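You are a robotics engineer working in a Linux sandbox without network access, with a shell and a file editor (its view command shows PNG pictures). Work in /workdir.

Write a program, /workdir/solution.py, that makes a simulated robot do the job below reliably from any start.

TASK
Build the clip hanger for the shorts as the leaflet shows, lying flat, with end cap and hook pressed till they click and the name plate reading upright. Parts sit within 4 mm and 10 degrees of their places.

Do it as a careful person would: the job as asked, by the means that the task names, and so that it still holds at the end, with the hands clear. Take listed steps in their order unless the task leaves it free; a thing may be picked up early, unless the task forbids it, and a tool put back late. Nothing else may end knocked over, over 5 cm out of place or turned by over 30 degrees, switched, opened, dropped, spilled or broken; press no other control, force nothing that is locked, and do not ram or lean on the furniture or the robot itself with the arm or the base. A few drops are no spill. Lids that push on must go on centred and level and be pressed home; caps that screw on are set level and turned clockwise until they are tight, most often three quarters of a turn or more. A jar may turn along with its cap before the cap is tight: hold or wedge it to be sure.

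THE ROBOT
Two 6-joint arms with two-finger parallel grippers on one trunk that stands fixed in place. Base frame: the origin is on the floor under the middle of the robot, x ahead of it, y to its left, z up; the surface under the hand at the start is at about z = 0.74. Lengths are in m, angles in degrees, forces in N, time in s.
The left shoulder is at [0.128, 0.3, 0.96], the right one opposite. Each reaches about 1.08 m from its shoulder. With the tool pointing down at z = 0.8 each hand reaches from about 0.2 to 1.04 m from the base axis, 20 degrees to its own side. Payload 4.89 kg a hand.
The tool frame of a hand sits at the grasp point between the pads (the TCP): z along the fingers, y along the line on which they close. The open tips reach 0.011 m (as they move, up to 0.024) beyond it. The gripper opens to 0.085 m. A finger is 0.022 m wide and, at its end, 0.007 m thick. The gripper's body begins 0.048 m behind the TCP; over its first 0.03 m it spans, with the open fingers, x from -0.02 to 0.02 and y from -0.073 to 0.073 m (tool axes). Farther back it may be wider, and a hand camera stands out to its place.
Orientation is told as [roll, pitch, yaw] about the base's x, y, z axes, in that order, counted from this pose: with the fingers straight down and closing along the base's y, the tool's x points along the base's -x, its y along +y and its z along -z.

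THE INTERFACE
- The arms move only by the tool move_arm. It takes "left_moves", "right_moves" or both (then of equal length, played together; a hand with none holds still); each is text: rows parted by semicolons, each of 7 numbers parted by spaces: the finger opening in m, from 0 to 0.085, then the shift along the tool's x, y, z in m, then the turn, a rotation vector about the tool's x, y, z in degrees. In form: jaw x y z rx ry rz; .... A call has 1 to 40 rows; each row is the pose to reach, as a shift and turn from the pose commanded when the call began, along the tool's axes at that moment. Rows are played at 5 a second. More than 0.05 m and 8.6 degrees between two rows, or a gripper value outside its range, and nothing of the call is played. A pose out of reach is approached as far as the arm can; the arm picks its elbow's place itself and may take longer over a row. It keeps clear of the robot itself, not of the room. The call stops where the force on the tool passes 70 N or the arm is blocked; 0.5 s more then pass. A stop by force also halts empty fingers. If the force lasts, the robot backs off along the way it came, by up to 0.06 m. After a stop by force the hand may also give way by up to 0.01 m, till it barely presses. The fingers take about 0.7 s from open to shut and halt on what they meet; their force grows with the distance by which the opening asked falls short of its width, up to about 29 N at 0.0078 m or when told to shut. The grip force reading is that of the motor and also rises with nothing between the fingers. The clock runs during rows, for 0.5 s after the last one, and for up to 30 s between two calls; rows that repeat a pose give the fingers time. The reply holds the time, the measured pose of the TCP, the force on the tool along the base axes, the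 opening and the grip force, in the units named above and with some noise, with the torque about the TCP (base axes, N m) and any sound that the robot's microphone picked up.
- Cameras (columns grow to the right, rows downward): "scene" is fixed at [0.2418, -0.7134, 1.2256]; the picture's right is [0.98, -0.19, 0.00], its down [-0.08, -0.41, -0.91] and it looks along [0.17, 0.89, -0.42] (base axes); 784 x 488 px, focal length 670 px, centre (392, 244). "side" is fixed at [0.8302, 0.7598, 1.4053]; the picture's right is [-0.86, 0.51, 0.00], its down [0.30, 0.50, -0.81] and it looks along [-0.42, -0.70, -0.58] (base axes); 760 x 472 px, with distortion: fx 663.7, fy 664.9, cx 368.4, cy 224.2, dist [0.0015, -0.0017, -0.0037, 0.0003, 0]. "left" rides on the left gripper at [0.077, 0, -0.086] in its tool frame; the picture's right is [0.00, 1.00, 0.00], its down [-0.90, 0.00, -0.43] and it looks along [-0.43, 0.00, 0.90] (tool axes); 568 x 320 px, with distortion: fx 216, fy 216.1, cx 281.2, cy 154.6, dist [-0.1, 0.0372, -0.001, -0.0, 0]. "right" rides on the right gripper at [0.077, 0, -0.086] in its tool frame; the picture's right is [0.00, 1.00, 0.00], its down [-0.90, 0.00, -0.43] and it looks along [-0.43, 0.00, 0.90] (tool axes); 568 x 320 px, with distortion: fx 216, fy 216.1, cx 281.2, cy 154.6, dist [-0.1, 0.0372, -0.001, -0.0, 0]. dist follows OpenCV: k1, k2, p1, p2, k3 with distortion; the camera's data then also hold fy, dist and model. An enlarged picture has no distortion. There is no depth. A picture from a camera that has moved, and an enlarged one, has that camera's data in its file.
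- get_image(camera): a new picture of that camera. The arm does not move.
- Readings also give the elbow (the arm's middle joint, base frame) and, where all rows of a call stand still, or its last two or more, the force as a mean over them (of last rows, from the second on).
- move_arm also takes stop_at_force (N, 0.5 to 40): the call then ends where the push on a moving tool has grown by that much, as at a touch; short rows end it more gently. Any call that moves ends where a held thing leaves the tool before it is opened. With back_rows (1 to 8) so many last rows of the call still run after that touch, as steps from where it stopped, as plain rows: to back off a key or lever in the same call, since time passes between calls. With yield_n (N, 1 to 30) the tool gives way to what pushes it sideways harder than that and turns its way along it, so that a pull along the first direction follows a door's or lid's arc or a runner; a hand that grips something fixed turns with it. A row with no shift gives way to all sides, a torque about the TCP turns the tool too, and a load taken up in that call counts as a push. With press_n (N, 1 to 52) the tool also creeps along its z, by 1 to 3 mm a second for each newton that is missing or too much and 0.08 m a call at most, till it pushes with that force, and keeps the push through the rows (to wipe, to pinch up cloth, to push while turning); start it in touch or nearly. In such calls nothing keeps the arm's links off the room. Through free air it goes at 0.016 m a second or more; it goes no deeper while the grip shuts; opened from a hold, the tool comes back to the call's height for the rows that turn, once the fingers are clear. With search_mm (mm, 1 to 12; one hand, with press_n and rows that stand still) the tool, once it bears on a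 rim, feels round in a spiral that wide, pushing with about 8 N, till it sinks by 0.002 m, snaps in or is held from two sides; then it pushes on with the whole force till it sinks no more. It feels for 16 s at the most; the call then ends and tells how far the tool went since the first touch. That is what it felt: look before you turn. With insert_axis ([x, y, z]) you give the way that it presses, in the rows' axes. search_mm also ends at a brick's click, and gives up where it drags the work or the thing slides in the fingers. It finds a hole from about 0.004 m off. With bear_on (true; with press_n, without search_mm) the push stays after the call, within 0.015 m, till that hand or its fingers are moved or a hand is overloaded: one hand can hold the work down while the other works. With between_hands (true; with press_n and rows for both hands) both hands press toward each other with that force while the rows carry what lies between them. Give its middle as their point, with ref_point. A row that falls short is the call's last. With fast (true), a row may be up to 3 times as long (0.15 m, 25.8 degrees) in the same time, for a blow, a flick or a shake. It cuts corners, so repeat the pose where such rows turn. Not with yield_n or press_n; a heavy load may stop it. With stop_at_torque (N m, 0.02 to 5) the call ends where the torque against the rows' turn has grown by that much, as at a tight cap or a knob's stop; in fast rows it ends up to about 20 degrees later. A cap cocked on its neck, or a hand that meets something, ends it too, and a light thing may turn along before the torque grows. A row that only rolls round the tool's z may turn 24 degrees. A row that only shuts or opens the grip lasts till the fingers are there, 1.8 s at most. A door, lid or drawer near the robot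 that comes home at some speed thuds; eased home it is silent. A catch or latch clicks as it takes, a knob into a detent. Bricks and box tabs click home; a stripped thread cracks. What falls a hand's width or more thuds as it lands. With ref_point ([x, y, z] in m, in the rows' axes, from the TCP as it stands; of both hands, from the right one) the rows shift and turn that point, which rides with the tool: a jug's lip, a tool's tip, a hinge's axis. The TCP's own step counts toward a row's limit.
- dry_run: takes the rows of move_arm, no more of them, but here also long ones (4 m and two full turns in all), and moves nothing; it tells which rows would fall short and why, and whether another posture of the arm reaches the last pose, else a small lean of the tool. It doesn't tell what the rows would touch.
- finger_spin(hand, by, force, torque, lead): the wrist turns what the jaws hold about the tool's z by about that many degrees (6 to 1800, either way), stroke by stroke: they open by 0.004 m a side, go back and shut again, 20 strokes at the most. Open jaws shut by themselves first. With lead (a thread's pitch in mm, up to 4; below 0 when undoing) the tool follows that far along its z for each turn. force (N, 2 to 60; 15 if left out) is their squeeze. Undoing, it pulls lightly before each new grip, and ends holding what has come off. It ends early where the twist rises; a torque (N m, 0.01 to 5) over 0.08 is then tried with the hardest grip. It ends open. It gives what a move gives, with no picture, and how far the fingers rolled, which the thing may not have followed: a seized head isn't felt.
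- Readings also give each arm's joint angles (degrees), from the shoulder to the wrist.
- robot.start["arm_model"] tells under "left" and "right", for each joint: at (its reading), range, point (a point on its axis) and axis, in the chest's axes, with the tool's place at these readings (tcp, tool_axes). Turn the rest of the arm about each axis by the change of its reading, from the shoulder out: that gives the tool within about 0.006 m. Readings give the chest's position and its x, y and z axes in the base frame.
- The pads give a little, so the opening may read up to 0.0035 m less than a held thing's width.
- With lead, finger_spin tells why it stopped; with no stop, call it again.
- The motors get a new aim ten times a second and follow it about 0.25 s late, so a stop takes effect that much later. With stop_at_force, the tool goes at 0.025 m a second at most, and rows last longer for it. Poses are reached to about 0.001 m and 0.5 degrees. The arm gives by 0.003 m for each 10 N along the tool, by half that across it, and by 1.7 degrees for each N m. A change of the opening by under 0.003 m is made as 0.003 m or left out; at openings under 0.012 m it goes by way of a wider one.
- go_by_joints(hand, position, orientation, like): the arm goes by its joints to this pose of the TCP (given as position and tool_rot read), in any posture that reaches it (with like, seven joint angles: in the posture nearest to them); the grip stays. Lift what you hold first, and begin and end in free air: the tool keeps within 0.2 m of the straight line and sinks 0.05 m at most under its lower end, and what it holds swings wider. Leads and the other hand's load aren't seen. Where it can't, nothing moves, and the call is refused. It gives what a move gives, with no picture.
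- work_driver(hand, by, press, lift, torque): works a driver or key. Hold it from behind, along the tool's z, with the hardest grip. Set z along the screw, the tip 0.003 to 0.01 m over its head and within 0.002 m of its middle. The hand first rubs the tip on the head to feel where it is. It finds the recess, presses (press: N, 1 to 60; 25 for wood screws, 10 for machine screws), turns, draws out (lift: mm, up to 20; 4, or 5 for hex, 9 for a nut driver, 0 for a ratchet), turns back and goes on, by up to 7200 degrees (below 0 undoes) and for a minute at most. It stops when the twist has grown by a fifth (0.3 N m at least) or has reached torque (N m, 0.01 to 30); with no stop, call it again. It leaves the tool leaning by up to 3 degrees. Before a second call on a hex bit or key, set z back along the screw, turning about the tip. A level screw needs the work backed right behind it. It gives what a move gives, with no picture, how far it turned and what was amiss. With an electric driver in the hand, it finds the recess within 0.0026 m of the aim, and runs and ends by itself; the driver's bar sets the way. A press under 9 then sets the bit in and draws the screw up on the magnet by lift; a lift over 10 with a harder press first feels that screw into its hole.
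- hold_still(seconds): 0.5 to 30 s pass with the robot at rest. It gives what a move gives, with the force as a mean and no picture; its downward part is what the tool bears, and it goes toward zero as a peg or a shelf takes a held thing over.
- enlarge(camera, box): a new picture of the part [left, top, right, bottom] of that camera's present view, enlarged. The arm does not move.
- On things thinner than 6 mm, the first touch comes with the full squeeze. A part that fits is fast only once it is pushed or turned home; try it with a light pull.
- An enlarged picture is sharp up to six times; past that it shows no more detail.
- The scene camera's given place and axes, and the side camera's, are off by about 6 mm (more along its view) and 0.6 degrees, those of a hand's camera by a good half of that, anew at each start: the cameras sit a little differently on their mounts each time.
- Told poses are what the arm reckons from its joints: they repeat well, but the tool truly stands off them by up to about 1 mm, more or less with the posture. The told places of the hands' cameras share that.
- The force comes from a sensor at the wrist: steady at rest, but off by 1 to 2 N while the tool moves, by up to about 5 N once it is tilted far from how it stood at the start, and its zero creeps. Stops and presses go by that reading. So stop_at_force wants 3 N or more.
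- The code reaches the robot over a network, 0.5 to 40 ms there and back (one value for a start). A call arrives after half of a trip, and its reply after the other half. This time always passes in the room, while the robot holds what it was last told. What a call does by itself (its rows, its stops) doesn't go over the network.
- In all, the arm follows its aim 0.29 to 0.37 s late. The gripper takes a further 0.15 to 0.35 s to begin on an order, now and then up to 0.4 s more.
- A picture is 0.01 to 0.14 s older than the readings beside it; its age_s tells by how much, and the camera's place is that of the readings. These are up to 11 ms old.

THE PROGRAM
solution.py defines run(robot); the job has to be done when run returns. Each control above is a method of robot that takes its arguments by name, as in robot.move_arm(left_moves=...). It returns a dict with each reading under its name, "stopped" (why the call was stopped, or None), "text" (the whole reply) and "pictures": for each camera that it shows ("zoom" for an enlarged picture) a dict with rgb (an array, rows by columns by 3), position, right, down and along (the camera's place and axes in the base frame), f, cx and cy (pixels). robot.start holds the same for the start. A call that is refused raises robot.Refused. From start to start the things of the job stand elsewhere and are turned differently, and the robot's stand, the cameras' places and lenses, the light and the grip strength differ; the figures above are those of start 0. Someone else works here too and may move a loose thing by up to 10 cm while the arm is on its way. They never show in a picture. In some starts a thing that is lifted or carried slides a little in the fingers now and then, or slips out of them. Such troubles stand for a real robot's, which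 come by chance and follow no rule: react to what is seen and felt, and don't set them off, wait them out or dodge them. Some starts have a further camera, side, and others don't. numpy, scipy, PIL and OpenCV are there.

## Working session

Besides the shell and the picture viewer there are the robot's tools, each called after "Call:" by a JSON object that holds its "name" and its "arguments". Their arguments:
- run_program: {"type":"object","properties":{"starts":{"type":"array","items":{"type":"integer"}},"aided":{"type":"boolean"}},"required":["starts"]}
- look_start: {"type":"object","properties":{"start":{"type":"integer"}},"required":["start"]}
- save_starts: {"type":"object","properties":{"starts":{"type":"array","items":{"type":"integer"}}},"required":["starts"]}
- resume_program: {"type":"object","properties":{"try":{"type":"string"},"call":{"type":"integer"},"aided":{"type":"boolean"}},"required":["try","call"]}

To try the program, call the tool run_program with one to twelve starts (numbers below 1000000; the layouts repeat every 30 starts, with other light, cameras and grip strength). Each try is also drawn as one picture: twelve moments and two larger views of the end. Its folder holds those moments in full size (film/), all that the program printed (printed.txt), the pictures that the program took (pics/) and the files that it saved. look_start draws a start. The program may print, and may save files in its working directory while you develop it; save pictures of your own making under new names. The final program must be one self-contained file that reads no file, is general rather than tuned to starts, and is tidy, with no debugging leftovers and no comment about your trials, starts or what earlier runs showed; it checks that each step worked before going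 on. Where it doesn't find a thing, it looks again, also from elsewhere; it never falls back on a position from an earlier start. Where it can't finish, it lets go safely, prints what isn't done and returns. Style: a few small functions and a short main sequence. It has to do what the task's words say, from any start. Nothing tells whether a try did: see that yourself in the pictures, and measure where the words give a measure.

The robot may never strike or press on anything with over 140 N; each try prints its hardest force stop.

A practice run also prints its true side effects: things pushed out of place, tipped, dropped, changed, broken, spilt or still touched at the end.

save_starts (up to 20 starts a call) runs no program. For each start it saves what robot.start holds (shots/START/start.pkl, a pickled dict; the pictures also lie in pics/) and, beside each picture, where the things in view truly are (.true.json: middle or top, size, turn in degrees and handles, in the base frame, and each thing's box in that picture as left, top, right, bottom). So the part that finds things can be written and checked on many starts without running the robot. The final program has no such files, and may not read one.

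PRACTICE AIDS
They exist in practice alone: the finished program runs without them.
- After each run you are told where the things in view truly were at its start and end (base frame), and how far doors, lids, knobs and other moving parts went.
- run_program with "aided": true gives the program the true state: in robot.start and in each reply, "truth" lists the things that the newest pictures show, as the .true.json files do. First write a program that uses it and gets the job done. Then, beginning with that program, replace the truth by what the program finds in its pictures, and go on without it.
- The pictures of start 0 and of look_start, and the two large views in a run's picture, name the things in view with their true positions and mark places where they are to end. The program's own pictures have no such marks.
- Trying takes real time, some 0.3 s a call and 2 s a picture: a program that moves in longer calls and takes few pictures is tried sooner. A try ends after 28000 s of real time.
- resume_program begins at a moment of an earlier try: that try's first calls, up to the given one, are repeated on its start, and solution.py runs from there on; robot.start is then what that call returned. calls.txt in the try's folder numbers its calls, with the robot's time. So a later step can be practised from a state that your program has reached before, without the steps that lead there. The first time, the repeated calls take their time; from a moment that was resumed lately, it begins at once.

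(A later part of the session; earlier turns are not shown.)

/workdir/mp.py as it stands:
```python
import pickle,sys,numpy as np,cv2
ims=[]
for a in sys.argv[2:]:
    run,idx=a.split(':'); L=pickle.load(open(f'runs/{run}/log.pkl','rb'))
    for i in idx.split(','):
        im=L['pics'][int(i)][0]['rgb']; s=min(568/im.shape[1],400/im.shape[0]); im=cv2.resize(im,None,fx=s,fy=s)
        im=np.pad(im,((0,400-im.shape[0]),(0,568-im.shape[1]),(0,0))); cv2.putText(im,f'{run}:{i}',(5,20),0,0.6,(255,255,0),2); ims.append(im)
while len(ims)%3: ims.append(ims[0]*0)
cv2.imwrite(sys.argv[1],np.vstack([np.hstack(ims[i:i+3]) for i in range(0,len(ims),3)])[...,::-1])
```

Call:
{"name": "run_program", "arguments": {"starts": [30,31,32,33,35,37,39,42,45,46,48,49], "aided": true}}

```text
start 30: the program ran to its end; ended at 920 s after 478 calls; force stops 0; side effects: none; picture: runs/028_start30/film.png
truly, at the start (base frame, m): waistband clip middle [0.373, 0.288, 0.754], turned -163.0 degrees; waistband clip middle [0.226, -0.075, 0.754], turned 176.0 degrees; non-slip sleeve middle [0.317, 0.11, 0.754], turned 178.0 degrees; hanger rod middle [0.262, 0.06, 0.759], turned -180.0 degrees; size cube middle [0.41, -0.16, 0.754], turned -90.0 degrees; name plate middle [0.577, -0.215, 0.752], turned 149.0 degrees; rod end cap middle [0.322, 0.33, 0.753], turned 90.0 degrees; swivel hook middle [0.534, 0.32, 0.756], turned -90.0 degrees; clip hanger leaflet middle [0.771, 0.079, 0.873], turned -87.0 degrees; wooden hanger frame middle [0.44, 0.08, 0.754], turned -90.0 degrees; green project board middle [0.432, 0.08, 0.75], turned -90.0 degrees
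truly, at the end (base frame, m): waistband clip middle [0.387, 0.201, 0.754], turned -90.0 degrees; waistband clip middle [0.387, -0.044, 0.754], turned -90.0 degrees; non-slip sleeve middle [0.397, 0.078, 0.754], turned -8.0 degrees; hanger rod middle [0.398, 0.076, 0.753], turned -180.0 degrees; size cube middle [0.497, 0.079, 0.754], turned -90.0 degrees; name plate middle [0.459, 0.078, 0.763], turned -90.0 degrees; rod end cap middle [0.398, 0.242, 0.753], turned 0.0 degrees; swivel hook middle [0.529, 0.078, 0.754], turned -90.0 degrees
Looking again: the right hand missed its grip
drop right clip
Looking again: the right hand lost its load
drop left clip
Looking again: the left hand lost its load
Looking again: the left hand missed its grip
Looking again: the left hand missed its grip
drop rod
Looking again: the right hand lost its load
drop hook
Looking again: the left hand lost its load
The hanger is built.
real 1789 moves 346 pics 106

start 31: the program ran to its end; ended at 591 s after 302 calls; force stops 0; side effects: none; picture: runs/028_start31/film.png
truly, at the start (base frame, m): waistband clip middle [0.433, 0.311, 0.754], turned -167.0 degrees; waistband clip middle [0.389, -0.377, 0.752], turned -42.0 degrees; non-slip sleeve middle [0.367, 0.01, 0.754], turned 176.0 degrees; hanger rod middle [0.312, -0.039, 0.759], turned -180.0 degrees; size cube middle [0.46, -0.26, 0.754], turned -90.0 degrees; name plate middle [0.539, -0.333, 0.752], turned 133.0 degrees; rod end cap middle [0.372, 0.23, 0.753], turned 90.0 degrees; swivel hook middle [0.584, 0.22, 0.756], turned -90.0 degrees; clip hanger leaflet middle [0.815, 0.003, 0.873], turned -89.0 degrees; wooden hanger frame middle [0.49, -0.02, 0.754], turned -90.0 degrees; green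 project board middle [0.482, -0.02, 0.75], turned -90.0 degrees
truly, at the end (base frame, m): waistband clip middle [0.437, 0.099, 0.754], turned -90.0 degrees; waistband clip middle [0.438, -0.145, 0.754], turned -90.0 degrees; non-slip sleeve middle [0.448, -0.023, 0.754], turned -8.0 degrees; hanger rod middle [0.448, -0.026, 0.753], turned -180.0 degrees; size cube middle [0.547, -0.022, 0.754], turned -90.0 degrees; name plate middle [0.51, -0.023, 0.763], turned -90.0 degrees; rod end cap middle [0.447, 0.14, 0.753], turned 0.0 degrees; swivel hook middle [0.58, -0.023, 0.754], turned -90.0 degrees
drop right clip
Looking again: the right hand lost its load
drop end cap
Looking again: the left hand lost its load
The hanger is built.
real 1165 moves 225 pics 61

start 32: the program ran to its end; ended at 1019 s after 537 calls; force stops 0; side effects: none; picture: runs/028_start32/film.png
truly, at the start (base frame, m): waistband clip middle [0.305, 0.305, 0.754], turned -8.0 degrees; waistband clip middle [0.659, -0.159, 0.754], turned -40.0 degrees; non-slip sleeve middle [0.367, 0.06, 0.754], turned 176.0 degrees; hanger rod middle [0.312, 0.01, 0.759], turned -180.0 degrees; size cube middle [0.46, -0.21, 0.754], turned -90.0 degrees; name plate middle [0.476, -0.159, 0.752], turned 9.0 degrees; rod end cap middle [0.372, 0.28, 0.753], turned 90.0 degrees; swivel hook middle [0.584, 0.27, 0.756], turned -90.0 degrees; wooden hanger frame middle [0.49, 0.03, 0.754], turned -90.0 degrees; green project board middle [0.482, 0.03, 0.75], turned -90.0 degrees; clip hanger leaflet middle [0.812, 0.032, 0.873], turned -90.0 degrees
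truly, at the end (base frame, m): waistband clip middle [0.438, 0.15, 0.754], turned -90.0 degrees; waistband clip middle [0.437, -0.094, 0.754], turned -90.0 degrees; non-slip sleeve middle [0.447, 0.028, 0.754], turned -8.0 degrees; hanger rod middle [0.448, 0.025, 0.753], turned 180.0 degrees; size cube middle [0.547, 0.027, 0.754], turned -90.0 degrees; name plate middle [0.509, 0.027, 0.763], turned -90.0 degrees; rod end cap middle [0.448, 0.191, 0.753], turned 0.0 degrees; swivel hook middle [0.579, 0.027, 0.754], turned -90.0 degrees
Looking again: the right hand lost its load
drop right clip
Looking again: the right hand lost its load
Looking again: the right hand lost its load
Looking again: the right hand lost its load
drop rod
Looking again: the right hand lost its load
drop cube
Looking again: the right hand lost its load
drop name plate
Looking again: the right hand lost its load
The hanger is built.
real 1852 moves 388 pics 114

start 33: the program ran to its end; ended at 396 s after 196 calls; force stops 0; side effects: none; picture: runs/028_start33/film.png
truly, at the start (base frame, m): waistband clip middle [0.65, 0.167, 0.754], turned -15.0 degrees; waistband clip middle [0.513, -0.199, 0.754], turned -33.0 degrees; non-slip sleeve middle [0.367, 0.06, 0.754], turned -176.0 degrees; hanger rod middle [0.312, 0.01, 0.759], turned -180.0 degrees; size cube middle [0.46, -0.21, 0.754], turned -90.0 degrees; name plate middle [0.507, -0.305, 0.752], turned 16.0 degrees; rod end cap middle [0.372, 0.28, 0.753], turned 90.0 degrees; swivel hook middle [0.584, 0.27, 0.756], turned -90.0 degrees; wooden hanger frame middle [0.49, 0.03, 0.754], turned -90.0 degrees; clip hanger leaflet middle [0.825, 0.029, 0.873], turned -94.0 degrees; green project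 board middle [0.482, 0.03, 0.75], turned -90.0 degrees
truly, at the end (base frame, m): waistband clip middle [0.65, 0.167, 0.754], turned -15.0 degrees; waistband clip middle [0.441, -0.105, 0.754], turned -85.0 degrees; non-slip sleeve middle [0.449, 0.066, 0.754], turned 174.0 degrees; hanger rod middle [0.312, 0.011, 0.759], turned -180.0 degrees; size cube middle [0.46, -0.21, 0.754], turned -90.0 degrees; name plate middle [0.507, -0.305, 0.752], turned 17.0 degrees; rod end cap middle [0.372, 0.28, 0.753], turned 90.0 degrees; swivel hook middle [0.584, 0.27, 0.756], turned -90.0 degrees
drop right clip
Looking again: the right hand lost its load
Looking again: the right hand missed its grip
Looking again: the right hand missed its grip
Looking again: the right hand missed its grip
Looking again: the right hand missed its grip
Looking again: the right hand missed its grip
Not fitted: right clip, left clip, rod, end cap, cube, hook, name plate
real 738 moves 125 pics 58

start 35: the program ran to its end; ended at 713 s after 380 calls; force stops 0; side effects: none; picture: runs/028_start35/film.png
truly, at the start (base frame, m): waistband clip middle [0.599, 0.293, 0.754], turned 57.0 degrees; waistband clip middle [0.524, -0.229, 0.754], turned -53.0 degrees; non-slip sleeve middle [0.317, 0.01, 0.754], turned 172.0 degrees; hanger rod middle [0.262, -0.04, 0.759], turned -180.0 degrees; size cube middle [0.41, -0.26, 0.754], turned -90.0 degrees; name plate middle [0.602, -0.178, 0.752], turned -139.0 degrees; rod end cap middle [0.322, 0.23, 0.753], turned 90.0 degrees; swivel hook middle [0.534, 0.22, 0.756], turned -90.0 degrees; wooden hanger frame middle [0.44, -0.02, 0.754], turned -90.0 degrees; clip hanger leaflet middle [0.766, -0.021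, 0.873], turned -91.0 degrees; green project board middle [0.432, -0.02, 0.75], turned -90.0 degrees
truly, at the end (base frame, m): waistband clip middle [0.388, 0.101, 0.754], turned -90.0 degrees; waistband clip middle [0.388, -0.144, 0.754], turned -90.0 degrees; non-slip sleeve middle [0.398, -0.022, 0.754], turned -7.0 degrees; hanger rod middle [0.399, -0.025, 0.753], turned -180.0 degrees; size cube middle [0.498, -0.023, 0.754], turned 90.0 degrees; name plate middle [0.461, -0.023, 0.763], turned -90.0 degrees; rod end cap middle [0.399, 0.141, 0.753], turned 0.0 degrees; swivel hook middle [0.53, -0.023, 0.754], turned -90.0 degrees
drop right clip
Looking again: the right hand lost its load
drop left clip
Looking again: the left hand lost its load
drop name plate
Looking again: the right hand lost its load
The hanger is built.
real 1370 moves 281 pics 75

start 37: the program ran to its end; ended at 738 s after 420 calls; force stops 0; side effects: none; picture: runs/028_start37/film.png
truly, at the start (base frame, m): waistband clip middle [0.54, 0.152, 0.754], turned 136.0 degrees; waistband clip middle [0.269, -0.271, 0.754], turned -5.0 degrees; non-slip sleeve middle [0.317, 0.06, 0.754], turned -177.0 degrees; hanger rod middle [0.262, 0.01, 0.759], turned -180.0 degrees; size cube middle [0.41, -0.21, 0.754], turned -90.0 degrees; name plate middle [0.352, -0.168, 0.752], turned 95.0 degrees; rod end cap middle [0.322, 0.28, 0.753], turned 90.0 degrees; swivel hook middle [0.534, 0.27, 0.756], turned -90.0 degrees; clip hanger leaflet middle [0.767, 0.038, 0.873], turned -90.0 degrees; wooden hanger frame middle [0.44, 0.03, 0.754], turned -90.0 degrees; green project board middle [0.432, 0.03, 0.75], turned -90.0 degrees
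truly, at the end (base frame, m): waistband clip middle [0.387, 0.151, 0.754], turned -90.0 degrees; waistband clip middle [0.388, -0.093, 0.754], turned 90.0 degrees; non-slip sleeve middle [0.397, 0.029, 0.754], turned -8.0 degrees; hanger rod middle [0.398, 0.026, 0.753], turned -180.0 degrees; size cube middle [0.497, 0.029, 0.754], turned 90.0 degrees; name plate middle [0.46, 0.029, 0.763], turned -90.0 degrees; rod end cap middle [0.397, 0.192, 0.753], turned 1.0 degrees; swivel hook middle [0.529, 0.029, 0.754], turned -90.0 degrees
drop right clip
Looking again: the right hand lost its load
drop rod
Looking again: the right hand lost its load
drop cube
Looking again: the right hand lost its load
drop name plate
Looking again: the right hand lost its load
The hanger is built.
real 1423 moves 293 pics 86

start 39: the program ran to its end; ended at 1007 s after 517 calls; force stops 0; side effects: none; picture: runs/028_start39/film.png
truly, at the start (base frame, m): waistband clip middle [0.55, 0.283, 0.754], turned -57.0 degrees; waistband clip middle [0.547, -0.007, 0.754], turned -38.0 degrees; non-slip sleeve middle [0.317, 0.01, 0.754], turned 168.0 degrees; hanger rod middle [0.262, -0.04, 0.759], turned -180.0 degrees; size cube middle [0.41, -0.26, 0.754], turned -90.0 degrees; name plate middle [0.344, -0.24, 0.752], turned -121.0 degrees; rod end cap middle [0.322, 0.23, 0.753], turned 90.0 degrees; swivel hook middle [0.534, 0.22, 0.756], turned -90.0 degrees; clip hanger leaflet middle [0.761, -0.087, 0.873], turned -90.0 degrees; wooden hanger frame middle [0.44, -0.02, 0.754], turned -90.0 degrees; green project board middle [0.432, -0.02, 0.75], turned -90.0 degrees
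truly, at the end (base frame, m): waistband clip middle [0.388, 0.1, 0.754], turned -90.0 degrees; waistband clip middle [0.388, -0.144, 0.754], turned -90.0 degrees; non-slip sleeve middle [0.398, -0.022, 0.754], turned -8.0 degrees; hanger rod middle [0.399, -0.026, 0.753], turned -180.0 degrees; size cube middle [0.497, -0.022, 0.754], turned 90.0 degrees; name plate middle [0.434, -0.056, 0.753], turned -92.0 degrees; rod end cap middle [0.398, 0.14, 0.753], turned 180.0 degrees; swivel hook middle [0.53, -0.023, 0.754], turned -90.0 degrees
drop sleeve
Looking again: the right hand lost its load
drop left clip
Looking again: the left hand lost its load
Looking again: the sleeve is not where it was
drop rod
Looking again: the right hand lost its load
drop hook
Looking again: the left hand lost its load
drop name plate
Looking again: the right hand lost its load
Looking again: the right hand missed its grip
Looking again: the right hand missed its grip
Looking again: the right hand missed its grip
Looking again: the right hand missed its grip
Looking again: the right hand missed its grip
Not fitted: name plate
real 1855 moves 360 pics 125

start 42: the program ran to its end; ended at 880 s after 455 calls; force stops 0; side effects: none; picture: runs/028_start42/film.png
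truly, at the start (base frame, m): waistband clip middle [0.532, 0.301, 0.754], turned -91.0 degrees; waistband clip middle [0.642, -0.346, 0.754], turned 26.0 degrees; non-slip sleeve middle [0.417, 0.01, 0.754], turned 178.0 degrees; hanger rod middle [0.362, -0.04, 0.759], turned -180.0 degrees; size cube middle [0.51, -0.26, 0.754], turned -90.0 degrees; name plate middle [0.421, -0.158, 0.752], turned 169.0 degrees; rod end cap middle [0.422, 0.23, 0.753], turned 90.0 degrees; swivel hook middle [0.634, 0.22, 0.756], turned -90.0 degrees; wooden hanger frame middle [0.54, -0.02, 0.754], turned -90.0 degrees; clip hanger leaflet middle [0.86, -0.086, 0.873], turned -88.0 degrees; green project board middle [0.532, -0.02, 0.75], turned -90.0 degrees
truly, at the end (base frame, m): waistband clip middle [0.487, 0.1, 0.754], turned -90.0 degrees; waistband clip middle [0.488, -0.144, 0.754], turned -90.0 degrees; non-slip sleeve middle [0.497, -0.022, 0.754], turned -10.0 degrees; hanger rod middle [0.498, -0.025, 0.753], turned -180.0 degrees; size cube middle [0.597, -0.022, 0.754], turned 90.0 degrees; name plate middle [0.524, -0.058, 0.752], turned -114.0 degrees; rod end cap middle [0.497, 0.141, 0.753], turned -180.0 degrees; swivel hook middle [0.629, -0.022, 0.754], turned -90.0 degrees
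drop right clip
Looking again: the right hand lost its load
drop left clip
Looking again: the left hand lost its load
Looking again: the left hand lost its load
drop hook
Looking again: the left hand lost its load
drop name plate
Looking again: the right hand lost its load
Looking again: the right hand missed its grip
Looking again: the right hand missed its grip
Looking again: the right hand missed its grip
Looking again: the right hand missed its grip
Looking again: the right hand missed its grip
Not fitted: name plate
real 1658 moves 316 pics 110

start 45: the program ran to its end; ended at 614 s after 312 calls; force stops 0; side effects: none; picture: runs/028_start45/film.png
truly, at the start (base frame, m): waistband clip middle [0.777, 0.271, 0.754], turned 175.0 degrees; waistband clip middle [0.666, -0.352, 0.754], turned -76.0 degrees; non-slip sleeve middle [0.567, -0.04, 0.754], turned 180.0 degrees; hanger rod middle [0.512, -0.09, 0.759], turned -180.0 degrees; size cube middle [0.66, -0.31, 0.754], turned -90.0 degrees; name plate middle [0.593, -0.352, 0.752], turned 132.0 degrees; rod end cap middle [0.572, 0.18, 0.753], turned 90.0 degrees; swivel hook middle [0.784, 0.17, 0.756], turned -90.0 degrees; wooden hanger frame middle [0.69, -0.07, 0.754], turned -90.0 degrees; green project board middle [0.682, -0.07, 0.75], turned -90.0 degrees
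truly, at the end (base frame, m): waistband clip middle [0.637, 0.051, 0.754], turned -90.0 degrees; waistband clip middle [0.637, -0.193, 0.754], turned -90.0 degrees; non-slip sleeve middle [0.647, -0.071, 0.754], turned -8.0 degrees; hanger rod middle [0.648, -0.076, 0.753], turned -180.0 degrees; size cube middle [0.747, -0.073, 0.754], turned -90.0 degrees; name plate middle [0.71, -0.073, 0.763], turned -90.0 degrees; rod end cap middle [0.648, 0.09, 0.753], turned 180.0 degrees; swivel hook middle [0.779, -0.073, 0.754], turned -90.0 degrees
drop right clip
Looking again: the right hand lost its load
drop left clip
Looking again: the left hand lost its load
The hanger is built.
real 1209 moves 233 pics 63

start 46: the program ran to its end; ended at 1438 s after 782 calls; force stops 0; side effects: none; picture: runs/028_start46/film.png
truly, at the start (base frame, m): waistband clip middle [0.584, 0.242, 0.754], turned 39.0 degrees; waistband clip middle [0.355, -0.344, 0.754], turned 60.0 degrees; non-slip sleeve middle [0.317, -0.04, 0.754], turned 177.0 degrees; hanger rod middle [0.262, -0.09, 0.759], turned -180.0 degrees; size cube middle [0.41, -0.31, 0.754], turned -90.0 degrees; name plate middle [0.551, -0.25, 0.752], turned 53.0 degrees; rod end cap middle [0.322, 0.18, 0.753], turned 90.0 degrees; swivel hook middle [0.534, 0.17, 0.756], turned -90.0 degrees; clip hanger leaflet middle [0.759, -0.049, 0.873], turned -92.0 degrees; wooden hanger frame middle [0.44, -0.07, 0.754], turned -90.0 degrees; green project board middle [0.432, -0.07, 0.75], turned -90.0 degrees
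truly, at the end (base frame, m): waistband clip middle [0.386, 0.049, 0.754], turned -89.0 degrees; waistband clip middle [0.391, -0.196, 0.754], turned -89.0 degrees; non-slip sleeve middle [0.399, -0.073, 0.754], turned -6.0 degrees; hanger rod middle [0.399, -0.075, 0.753], turned 1.0 degrees; size cube middle [0.498, -0.071, 0.754], turned 91.0 degrees; name plate middle [0.461, -0.071, 0.763], turned -89.0 degrees; rod end cap middle [0.396, 0.091, 0.753], turned 1.0 degrees; swivel hook middle [0.531, -0.07, 0.754], turned -89.0 degrees; blue denim shorts middle [0.467, 0.82, 0.745], its own corners (two of the hem, then the upper outer ends) [[0.705, 1.136, 0.753], [0.704, 0.504, 0.748], [0.226, 0.622, 0.747], [0.226, 1.015, 0.757]], the middle of its top edge [0.225, 0.82, 0.744], 100% lying open
drop right clip
Looking again: the right hand lost its load
Looking again: the right hand missed its grip
Looking again: the left hand lost its load
Looking again: the part does not go in
Looking again: the part does not go in
drop rod
Looking again: the right hand lost its load
Looking again: the right clip is off its place
Looking again: the right hand missed its grip
Looking again: the right hand lost its load
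The hanger is built.
real 2468 moves 605 pics 137

start 48: the program ran to its end; ended at 728 s after 415 calls; force stops 0; side effects: none; picture: runs/028_start48/film.png
truly, at the start (base frame, m): waistband clip middle [0.634, 0.322, 0.754], turned -82.0 degrees; waistband clip middle [0.528, -0.298, 0.754], turned 139.0 degrees; non-slip sleeve middle [0.367, 0.06, 0.754], turned -179.0 degrees; hanger rod middle [0.312, 0.01, 0.759], turned -180.0 degrees; size cube middle [0.46, -0.21, 0.754], turned -90.0 degrees; name plate middle [0.432, -0.296, 0.752], turned -174.0 degrees; rod end cap middle [0.372, 0.28, 0.753], turned 90.0 degrees; swivel hook middle [0.584, 0.27, 0.756], turned -90.0 degrees; wooden hanger frame middle [0.49, 0.03, 0.754], turned -90.0 degrees; green project board middle [0.482, 0.03, 0.75], turned -90.0 degrees; clip hanger leaflet middle [0.818, -0.011, 0.873], turned -85.0 degrees
truly, at the end (base frame, m): waistband clip middle [0.438, 0.15, 0.754], turned -90.0 degrees; waistband clip middle [0.437, -0.094, 0.754], turned -90.0 degrees; non-slip sleeve middle [0.447, 0.028, 0.754], turned -8.0 degrees; hanger rod middle [0.448, 0.026, 0.753], turned -180.0 degrees; size cube middle [0.547, 0.028, 0.754], turned 90.0 degrees; name plate middle [0.51, 0.028, 0.763], turned -90.0 degrees; rod end cap middle [0.448, 0.192, 0.753], turned 179.0 degrees; swivel hook middle [0.58, 0.028, 0.754], turned -90.0 degrees
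drop right clip
Looking again: the right hand lost its load
Looking again: the right hand missed its grip
drop name plate
Looking again: the right hand lost its load
The hanger is built.
real 1462 moves 315 pics 75

start 49: the program ran to its end; ended at 1268 s after 723 calls; force stops 0; side effects: none; picture: runs/028_start49/film.png
truly, at the start (base frame, m): waistband clip middle [0.664, 0.126, 0.754], turned 175.0 degrees; waistband clip middle [0.59, -0.294, 0.754], turned -68.0 degrees; non-slip sleeve middle [0.367, 0.01, 0.754], turned -176.0 degrees; hanger rod middle [0.312, -0.04, 0.759], turned -180.0 degrees; size cube middle [0.46, -0.26, 0.754], turned -90.0 degrees; name plate middle [0.428, -0.317, 0.752], turned -47.0 degrees; rod end cap middle [0.372, 0.23, 0.753], turned 90.0 degrees; swivel hook middle [0.584, 0.22, 0.756], turned -90.0 degrees; wooden hanger frame middle [0.49, -0.02, 0.754], turned -90.0 degrees; clip hanger leaflet middle [0.819, 0.023, 0.873], turned -93.0 degrees; green project board middle [0.482, -0.02, 0.75], turned -90.0 degrees
truly, at the end (base frame, m): waistband clip middle [0.439, 0.1, 0.754], turned -90.0 degrees; waistband clip middle [0.438, -0.144, 0.754], turned -90.0 degrees; non-slip sleeve middle [0.449, -0.022, 0.754], turned -7.0 degrees; hanger rod middle [0.449, -0.025, 0.753], turned 180.0 degrees; size cube middle [0.548, -0.022, 0.754], turned -90.0 degrees; name plate middle [0.511, -0.022, 0.763], turned -90.0 degrees; rod end cap middle [0.45, 0.141, 0.753], turned 0.0 degrees; swivel hook middle [0.581, -0.023, 0.754], turned -90.0 degrees
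drop right clip
Looking again: the part does not go in
drop left clip
Looking again: the left hand lost its load
Looking again: the part does not go in
Looking again: the left clip is off its place
drop rod
Looking again: the right hand lost its load
drop end cap
Looking again: the left hand lost its load
drop cube
Looking again: the right hand lost its load
drop hook
Looking again: the left hand lost its load
The hanger is built.
real 2288 moves 570 pics 121
```

```bash
cd /workdir; f(){ sed -n "/$2/,\$p" runs/028_start$1/debug.txt | grep -v "^   survey" | cut -c1-230 | sed 's/stopped in row.*/STOP/' | head -$3; }; echo 33; f 33 "DROP right" 30; echo 39; f 39 "DROP name" 22; echo 42; f 42 "DROP name" 22; echo 30; grep -B4 "missed its" runs/028_start30/debug.txt | cut -c1-230| sed 's/stopped in row.*/STOP/'; echo 46;  grep -B4 "missed its" runs/028_start46/debug.txt | cut -c1-230| sed 's/stopped in row.*/STOP/'; echo 48;  grep -B4 "missed its" runs/028_start48/debug.txt | cut -c1-230| sed 's/stopped in row.*/STOP/'; grep -c TIPPED runs/028*/debug.txt
```

```text
33
DROP right clip at 0.88 [ 431.3 -105.3  776.4    5.7    0.    -0. ]
Looking again: the right hand lost its load
survey  t=133/61
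lay_aside end cap t=146/141
  find end cap (right) pic 26 sc 0.71 ag 0.49 [445.5 -62.1 753.2  84.6   0.   -0. ] 0.45 | true [372. 280. 753.] yaw 90.0 tilt 90 z [746. 759.] | seat err 
      t166 right [440.5 -61.7 749.4  -5.4  -0.   -0. ] err [ 0.25  0.01 12.12  0.21  0.   -0.2 ] F [0.1 0.6 1.2] w 29.2  STOP
      t168 right [440.8 -61.7 761.5  -5.2   0.   -0.2] err [-0.09 -0.11  0.3   0.    0.    0.  ] F [-0.5 -0.1  1.7] w 0.0  
Looking again: the right hand missed its grip
survey  t=174/141
set_in right clip t=188/183
  find frame (right) pic 31 sc 0.81 ag 1.00 [488.2  58.9 754.4  -8.7   0.    0. ] 0.95 | true [488.  59. 754.] yaw -99.0 tilt 90 z [746. 762.] | seat err 
  find right clip (right) pic 32 sc 0.96 ag 0.81 [ 440.7 -104.7  754.4    5.4   -0.     0. ] 0.96 | true [ 440. -105.  754.] yaw -85.0 tilt 0 z [746. 762.] | seat err 
lay_aside right clip t=208/183
  find right clip (right) pic 33 sc 0.96 ag 0.82 [ 440.6 -104.9  754.4    5.4   -0.     0. ] 0.97 | true [ 440. -105.  754.] yaw -85.0 tilt 0 z [746. 762.] | seat err 
      t216 right [ 411.7 -107.6  749.4    5.4   -0.     0. ] err [ 0.21  0.3  11.82 -0.1   0.   -0.  ] F [ 1.1 -0.5  1.5] w 32.0  STOP
      t218 right [ 411.9 -107.3  761.2    5.3    0.     0. ] err [-0.19  0.08  0.5  -0.    0.   -0.1 ] F [-0.6  0.6  1.6] w 0.0  
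Looking again: the right hand missed its grip
survey  t=224/183
set_in sleeve t=236/231
  find frame (right) pic 38 sc 0.88 ag 1.00 [488.2  58.9 754.4  -8.7  -0.    0. ] 0.94 | true [488.  59. 754.] yaw -99.0 tilt 90 z [746. 762.] | seat err 
  find sleeve (right) pic 39 sc 0.94 ag 1.00 [448.   40.5 754.4  88.4   0.    0. ] 0.99 | true [448.  41. 754.] yaw 175.0 tilt 90 z [746. 762.] | seat err 
      t263 right [448.   40.5 749.4  88.4   0.    0. ] err [ 0.12 -0.48  0.22 -0.07 -0.   -0.1 ] F [ 0.9  0.1 -0.1] w 26.5  
      t265 right [448.   40.5 749.4  88.4   0.    0. ] err [ 0.3   0.23  0.02 -0.07 -0.   -0.1 ] F [ 0.8 -0.2  0.2] w 15.2  
      t270 right [448.7  65.3 756.4  81.3  -0.   -0. ] err [-0.09  0.23 -0.4  -0.29  0.    0.4 ] F [0.1 0.7 1.1] w 15.2  
      t272 right [448.7  65.3 748.9  81.3  -0.   -0. ] err [ 0.12  0.16  0.5  -0.29  0.    0.4 ] F [ 0.3 -1.2  2.3] w 15.2  
  find sleeve (right) pic 40 sc 0.95 ag 1.00 [449.1  65.3 754.4  81.    0.   -0. ] 1.00 | true [449.  66. 754.] yaw 174.0 tilt 90 z [746. 762.] | seat err [ 0.4 -0.4 -0.2]
set_in right clip t=278/231
  find frame (right) pic 41 sc 0.85 ag 1.00 [488.1  58.7 754.4  -8.6  -0.    0. ] 0.97 | true [488.  59. 754.] yaw -99.0 tilt 90 z [746. 762.] | seat err 
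  find right clip (right) pic 42 sc 0.96 ag 0.82 [ 440.9 -105.   754.4    5.1   -0.     0. ] 0.97 | true [ 440. -105.  754.] yaw -85.0 tilt 0 z [746. 762.] | seat err 
lay_aside right clip t=283/231
39
DROP name plate at 0.83 [441.3 -58.  777.9 -94.7  -0.1   0. ]
Looking again: the right hand lost its load
survey  t=768/742
set_in name plate t=781/776
  find frame (right) pic 94 sc 0.93 ag 1.00 [439.2 -23.1 754.8   0.3  -0.   -0. ] 0.93 | true [439. -23. 754.] yaw -90.0 tilt 90 z [746. 762.] | seat err 
  find name plate (right) pic 95 sc 0.79 ag 0.32 TIPPED [434.8 -56.5 752.8 -91.8   0.    0. ] 0.59 | true [433. -56. 753.] yaw -92.0 tilt 90 z [746. 761.] | seat err 
lay_aside name plate t=793/776
  find name plate (right) pic 96 sc 0.79 ag 0.31 TIPPED [434.7 -56.4 752.8 -91.7  -0.    0. ] 0.58 | true [433. -56. 753.] yaw -92.0 tilt 90 z [746. 761.] | seat err 
      t803 right [429.7 -56.3 749.8 178.3   0.    0. ] err [-0.45  0.3   8.29 -0.08 -0.1  -0.  ] F [-0.4 -0.3  1.1] w 54.0  STOP
      t805 right [430.2 -56.6 758.1 178.2  -0.1   0. ] err [ 0.85 -0.81  2.4   0.1   0.2  -0.1 ] F [-1.2  0.6  6.9] w 0.0  
Looking again: the right hand missed its grip
survey  t=816/776
set_in name plate t=829/824
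  find frame (right) pic 101 sc 0.93 ag 1.00 [439.2 -23.  754.8   0.3  -0.   -0. ] 0.87 | true [439. -23. 754.] yaw -90.0 tilt 90 z [746. 762.] | seat err 
  find name plate (right) pic 102 sc 0.79 ag 0.32 TIPPED [434.9 -56.1 752.8 -91.8   0.    0. ] 0.58 | true [433. -56. 753.] yaw -92.0 tilt 90 z [746. 761.] | seat err 
lay_aside name plate t=840/824
  find name plate (right) pic 103 sc 0.79 ag 0.31 TIPPED [434.9 -56.4 752.8 -91.7  -0.    0. ] 0.58 | true [433. -56. 753.] yaw -92.0 tilt 90 z [746. 761.] | seat err 
      t851 right [429.9 -56.3 749.8 178.3   0.    0. ] err [-0.48 -0.51  8.39 -0.1  -0.1  -0.  ] F [-0.2 -0.4  1.2] w 54.0  STOP
      t854 right [430.4 -55.8 758.2 178.2  -0.1   0. ] err [ 0.12  0.01  2.2  -0.    0.2   0.  ] F [-1.1 -1.9  6.9] w 0.0  
Looking again: the right hand missed its grip
survey  t=864/824
set_in name plate t=877/872
42
DROP name plate at 0.72 [524.5 -56.6 777.7  64.3  -0.1  -0. ]
Looking again: the right hand lost its load
survey  t=666/642
set_in name plate t=680/675
  find frame (right) pic 79 sc 0.90 ag 1.00 [538.8 -22.3 754.3   0.4  -0.   -0. ] 0.94 | true [539. -22. 754.] yaw -90.0 tilt 90 z [746. 762.] | seat err 
  find name plate (right) pic 80 sc 0.82 ag 0.80 [ 524.2  -57.3  752.3 -114.    -0.    -0. ] 1.00 | true [524. -58. 752.] yaw -114.0 tilt 0 z [746. 758.] | seat err 
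lay_aside name plate t=691/675
  find name plate (right) pic 81 sc 0.81 ag 0.79 [ 524.5  -57.3  752.3 -114.1   -0.     0. ] 1.00 | true [524. -58. 752.] yaw -114.0 tilt 0 z [746. 758.] | seat err 
      t700 right [ 526.7  -52.3  749.3 -114.1   -0.     0. ] err [-0.26  0.27 12.98  0.18  0.1   0.1 ] F [-0.5 -0.5  0.4] w 25.2  STOP
      t701 right [ 527.1  -52.2  762.3 -113.9    0.1    0.1] err [-0.   -0.04  0.   -0.    0.   -0.1 ] F [-0.2 -0.2 -0.1] w 0.0  
Looking again: the right hand missed its grip
survey  t=708/675
set_in name plate t=722/717
  find frame (right) pic 86 sc 0.91 ag 1.00 [538.5 -22.4 754.3   0.4  -0.   -0. ] 0.94 | true [539. -22. 754.] yaw -90.0 tilt 90 z [746. 762.] | seat err 
  find name plate (right) pic 87 sc 0.81 ag 0.79 [ 524.4  -57.5  752.3 -113.9   -0.     0. ] 1.00 | true [524. -58. 752.] yaw -114.0 tilt 0 z [746. 758.] | seat err 
lay_aside name plate t=733/717
  find name plate (right) pic 88 sc 0.81 ag 0.79 [ 524.3  -57.4  752.3 -114.3   -0.     0. ] 0.98 | true [524. -58. 752.] yaw -114.0 tilt 0 z [746. 758.] | seat err 
      t742 right [ 526.5  -52.4  749.3 -114.3   -0.     0. ] err [-0.12  0.06 12.78  0.22  0.    0.1 ] F [-0.7  0.2  1.5] w 24.9  STOP
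      t744 right [ 526.6  -52.3  762.1 -114.1    0.     0.1] err [ 0.09  0.04  0.1  -0.    0.    0.  ] F [-0.2  0.1  0.5] w 0.0  
Looking again: the right hand missed its grip
survey  t=751/717
set_in name plate t=764/760
30
  find frame (right) pic 17 sc 0.85 ag 1.00 [439.5  80.8 754.1   0.1  -0.   -0. ] 0.87 | true [440.  80. 754.] yaw -90.0 tilt 90 z [746. 762.] | seat err 
  find sleeve (right) pic 18 sc 0.92 ag 1.00 [316.8 110.1 754.1  90.   -0.   -0. ] 0.99 | true [317. 110. 754.] yaw 178.0 tilt 90 z [746. 762.] | seat err 
      t93 right [316.8 110.1 749.1  90.   -0.   -0. ] err [0.23 0.16 0.13 0.13 0.   0.  ] F [-0.3  0.2 -0.2] w 25.5  
      t95 right [316.8 110.1 749.1  90.   -0.   -0. ] err [0.23 0.16 0.23 0.13 0.   0.  ] F [-0.3 -0.1  0.2] w 0.0  
Looking again: the right hand missed its grip
--
lay_aside end cap t=276/270
  find end cap (left) pic 41 sc 0.73 ag 0.34 [ 357.7  221.3  752.9 -111.6   -0.     0. ] 0.52 | true [322. 329. 753.] yaw 90.0 tilt 90 z [746. 759.] | seat err 
      t296 left [359.4 225.7 749.1  68.4   0.   -0. ] err [-0.3  -0.6  24.97  0.    0.3   0.  ] F [0.5 0.2 0.8] w 25.5  STOP
      t298 left [359.9 225.2 774.1  68.4   0.3  -0. ] err [-0.09 -0.04 -0.    0.    0.   -0.  ] F [ 0.2 -0.4 -0.3] w 0.0  
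Looking again: the left hand missed its grip
--
lay_aside left clip t=333/339
  find left clip (left) pic 48 sc 0.82 ag 0.72 [374.8 204.7 754.1 -15.8   0.    0. ] 0.52 | true [375. 207. 762.] yaw -101.0 tilt 38 z [746. 777.] | seat err 
      t347 left [360.8 208.6 749.1 -15.8   0.    0. ] err [-0.01  0.14 -0.53  0.08 -0.1  -0.1 ] F [0.7 0.4 0.5] w 31.6  
      t348 left [360.8 208.6 749.1 -15.8   0.    0. ] err [-0.01  0.14 -0.43  0.08 -0.1  -0.1 ] F [0.4 0.5 0.2] w 27.2  
Looking again: the left hand missed its grip
46
lay_aside right clip t=174/150
  find right clip (right) pic 28 sc 0.59 ag 0.52 TIPPED [ 382.  -200.8  753.5   31.5    0.     0. ] 0.63 | true [ 381. -199.  763.] yaw -64.0 tilt 44 z [746. 779.] | seat err 
      t182 right [ 363.5 -212.2  748.5   31.5    0.     0. ] err [-0.01 -0.12  0.48  0.04 -0.1  -0.  ] F [-0.2  0.2 -0.3] w 31.6  
      t183 right [ 363.5 -212.2  748.5   31.5    0.     0. ] err [-0.01 -0.12  0.58  0.04 -0.1  -0.  ] F [-0.2  0.   0.1] w 26.4  
Looking again: the right hand missed its grip
--
lay_aside rod t=974/950
  find rod (right) pic 96 sc 0.47 ag 0.88 [ 364.2 -290.2  758.5   91.    -0.    -0. ] 0.32 [ 361.9 -299.3  749.    91.2   -0.    -2.8] 0.82 | true [ 362. -300.  749.] yaw -178.0 tilt 90 z [742. 756.] | seat err 
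      t987 right [ 363.4 -344.3  739.    91.2   -0.    -2.8] err [ 0.08 -0.08  7.9  -0.22  0.12 -0.24] F [ 1.2 -1.3  1.2] w 21.7  STOP
      t989 right [ 363.1 -344.2  746.9   91.     0.1   -3. ] err [-0.02 -1.33  3.94  0.1  -0.01 -0.3 ] F [-0.1 -0.6 14.7] w 0.0  
Looking again: the right hand missed its grip
48
lay_aside right clip t=167/143
  find right clip (right) pic 28 sc 0.76 ag 0.82 [452.1 -94.3 754.7 -17.6  -0.   -0. ] 0.60 | true [449. -97. 767.] yaw -119.0 tilt 36 z [746. 788.] | seat err 
      t173 right [424.4 -85.6 749.7 -17.6  -0.   -0. ] err [ 0.52  0.55 11.28 -0.23  0.    0.  ] F [ 0.2  0.7 -0.1] w 32.3  STOP
      t175 right [425.1 -85.2 761.  -17.8   0.    0. ] err [-0.24  0.18  1.6  -0.   -0.1  -0.1 ] F [-1.1  1.4  3.5] w 24.5  
Looking again: the right hand missed its grip
runs/028_start30/debug.txt:0
runs/028_start31/debug.txt:0
runs/028_start32/debug.txt:2
runs/028_start33/debug.txt:0
runs/028_start35/debug.txt:4
runs/028_start37/debug.txt:4
runs/028_start39/debug.txt:10
runs/028_start42/debug.txt:0
runs/028_start45/debug.txt:0
runs/028_start46/debug.txt:10
runs/028_start48/debug.txt:0
runs/028_start49/debug.txt:0
```

```bash
cd /workdir; python3 mp.py pics/m.png 028_start33:24,32,41 028_start39:94,95 028_start42:80 028_start30:48 028_start46:28 028_start48:28; sed -n '/DROP right/,/^lay_aside/p' runs/028_start33/debug.txt | cut -c1-200; grep -B6 "DROP right" runs/028_start33/debug.txt | cut -c1-200
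```

```text
DROP right clip at 0.88 [ 431.3 -105.3  776.4    5.7    0.    -0. ]
Looking again: the right hand lost its load
survey  t=133/61
   survey frame 0.69 [490.   60.   -7.4]
   survey rod 0.93 [312.  12.  90.]
   survey hook 0.72 [582. 270.   0.]
   survey right clip 0.95 [ 440.  -106.     7.5]
   survey left clip 0.91 [648. 168.  75.]
   survey name plate 0.65 [ 508. -304.   18.]
   survey end cap 0.72 [ 446.  -56. -180.]
   survey cube 0.67 [ 456. -210.   90.]
lay_aside end cap t=146/141
  find sleeve (right) pic 19 sc 0.94 ag 1.00 [449.9  30.  754.4  90.4  -0.   -0. ] 1.00 | true [450.  30. 754.] yaw -173.0 tilt 90 z [746. 762.] | seat err [ 0.  -0.3  0.3]
set_in right clip t=110/61
  find frame (right) pic 20 sc 0.86 ag 1.00 [490.4  29.8 754.4  -0.   -0.   -0. ] 0.86 | true [490.  30. 754.] yaw -90.0 tilt 90 z [746. 762.] | seat err 
  find right clip (right) pic 21 sc 0.97 ag 0.89 [ 513.1 -199.5  754.4   57.    -0.     0. ] 0.97 | true [ 513. -199.  754.] yaw -33.0 tilt 0 z [746. 762.] | seat err 
      t122 right [ 503.8 -213.8  749.4   57.    -0.     0. ] err [-0.02 -0.6  -0.08 -0.09 -0.1  -0.2 ] F [-0.1  1.   0.5] w 32.4  
      t123 right [ 503.8 -213.8  749.4   57.    -0.     0. ] err [ 0.04 -0.51  0.02 -0.09 -0.1   0.2 ] F [0.2 0.5 0.3] w 22.1  
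DROP right clip at 0.88 [ 431.3 -105.3  776.4    5.7    0.    -0. ]
```

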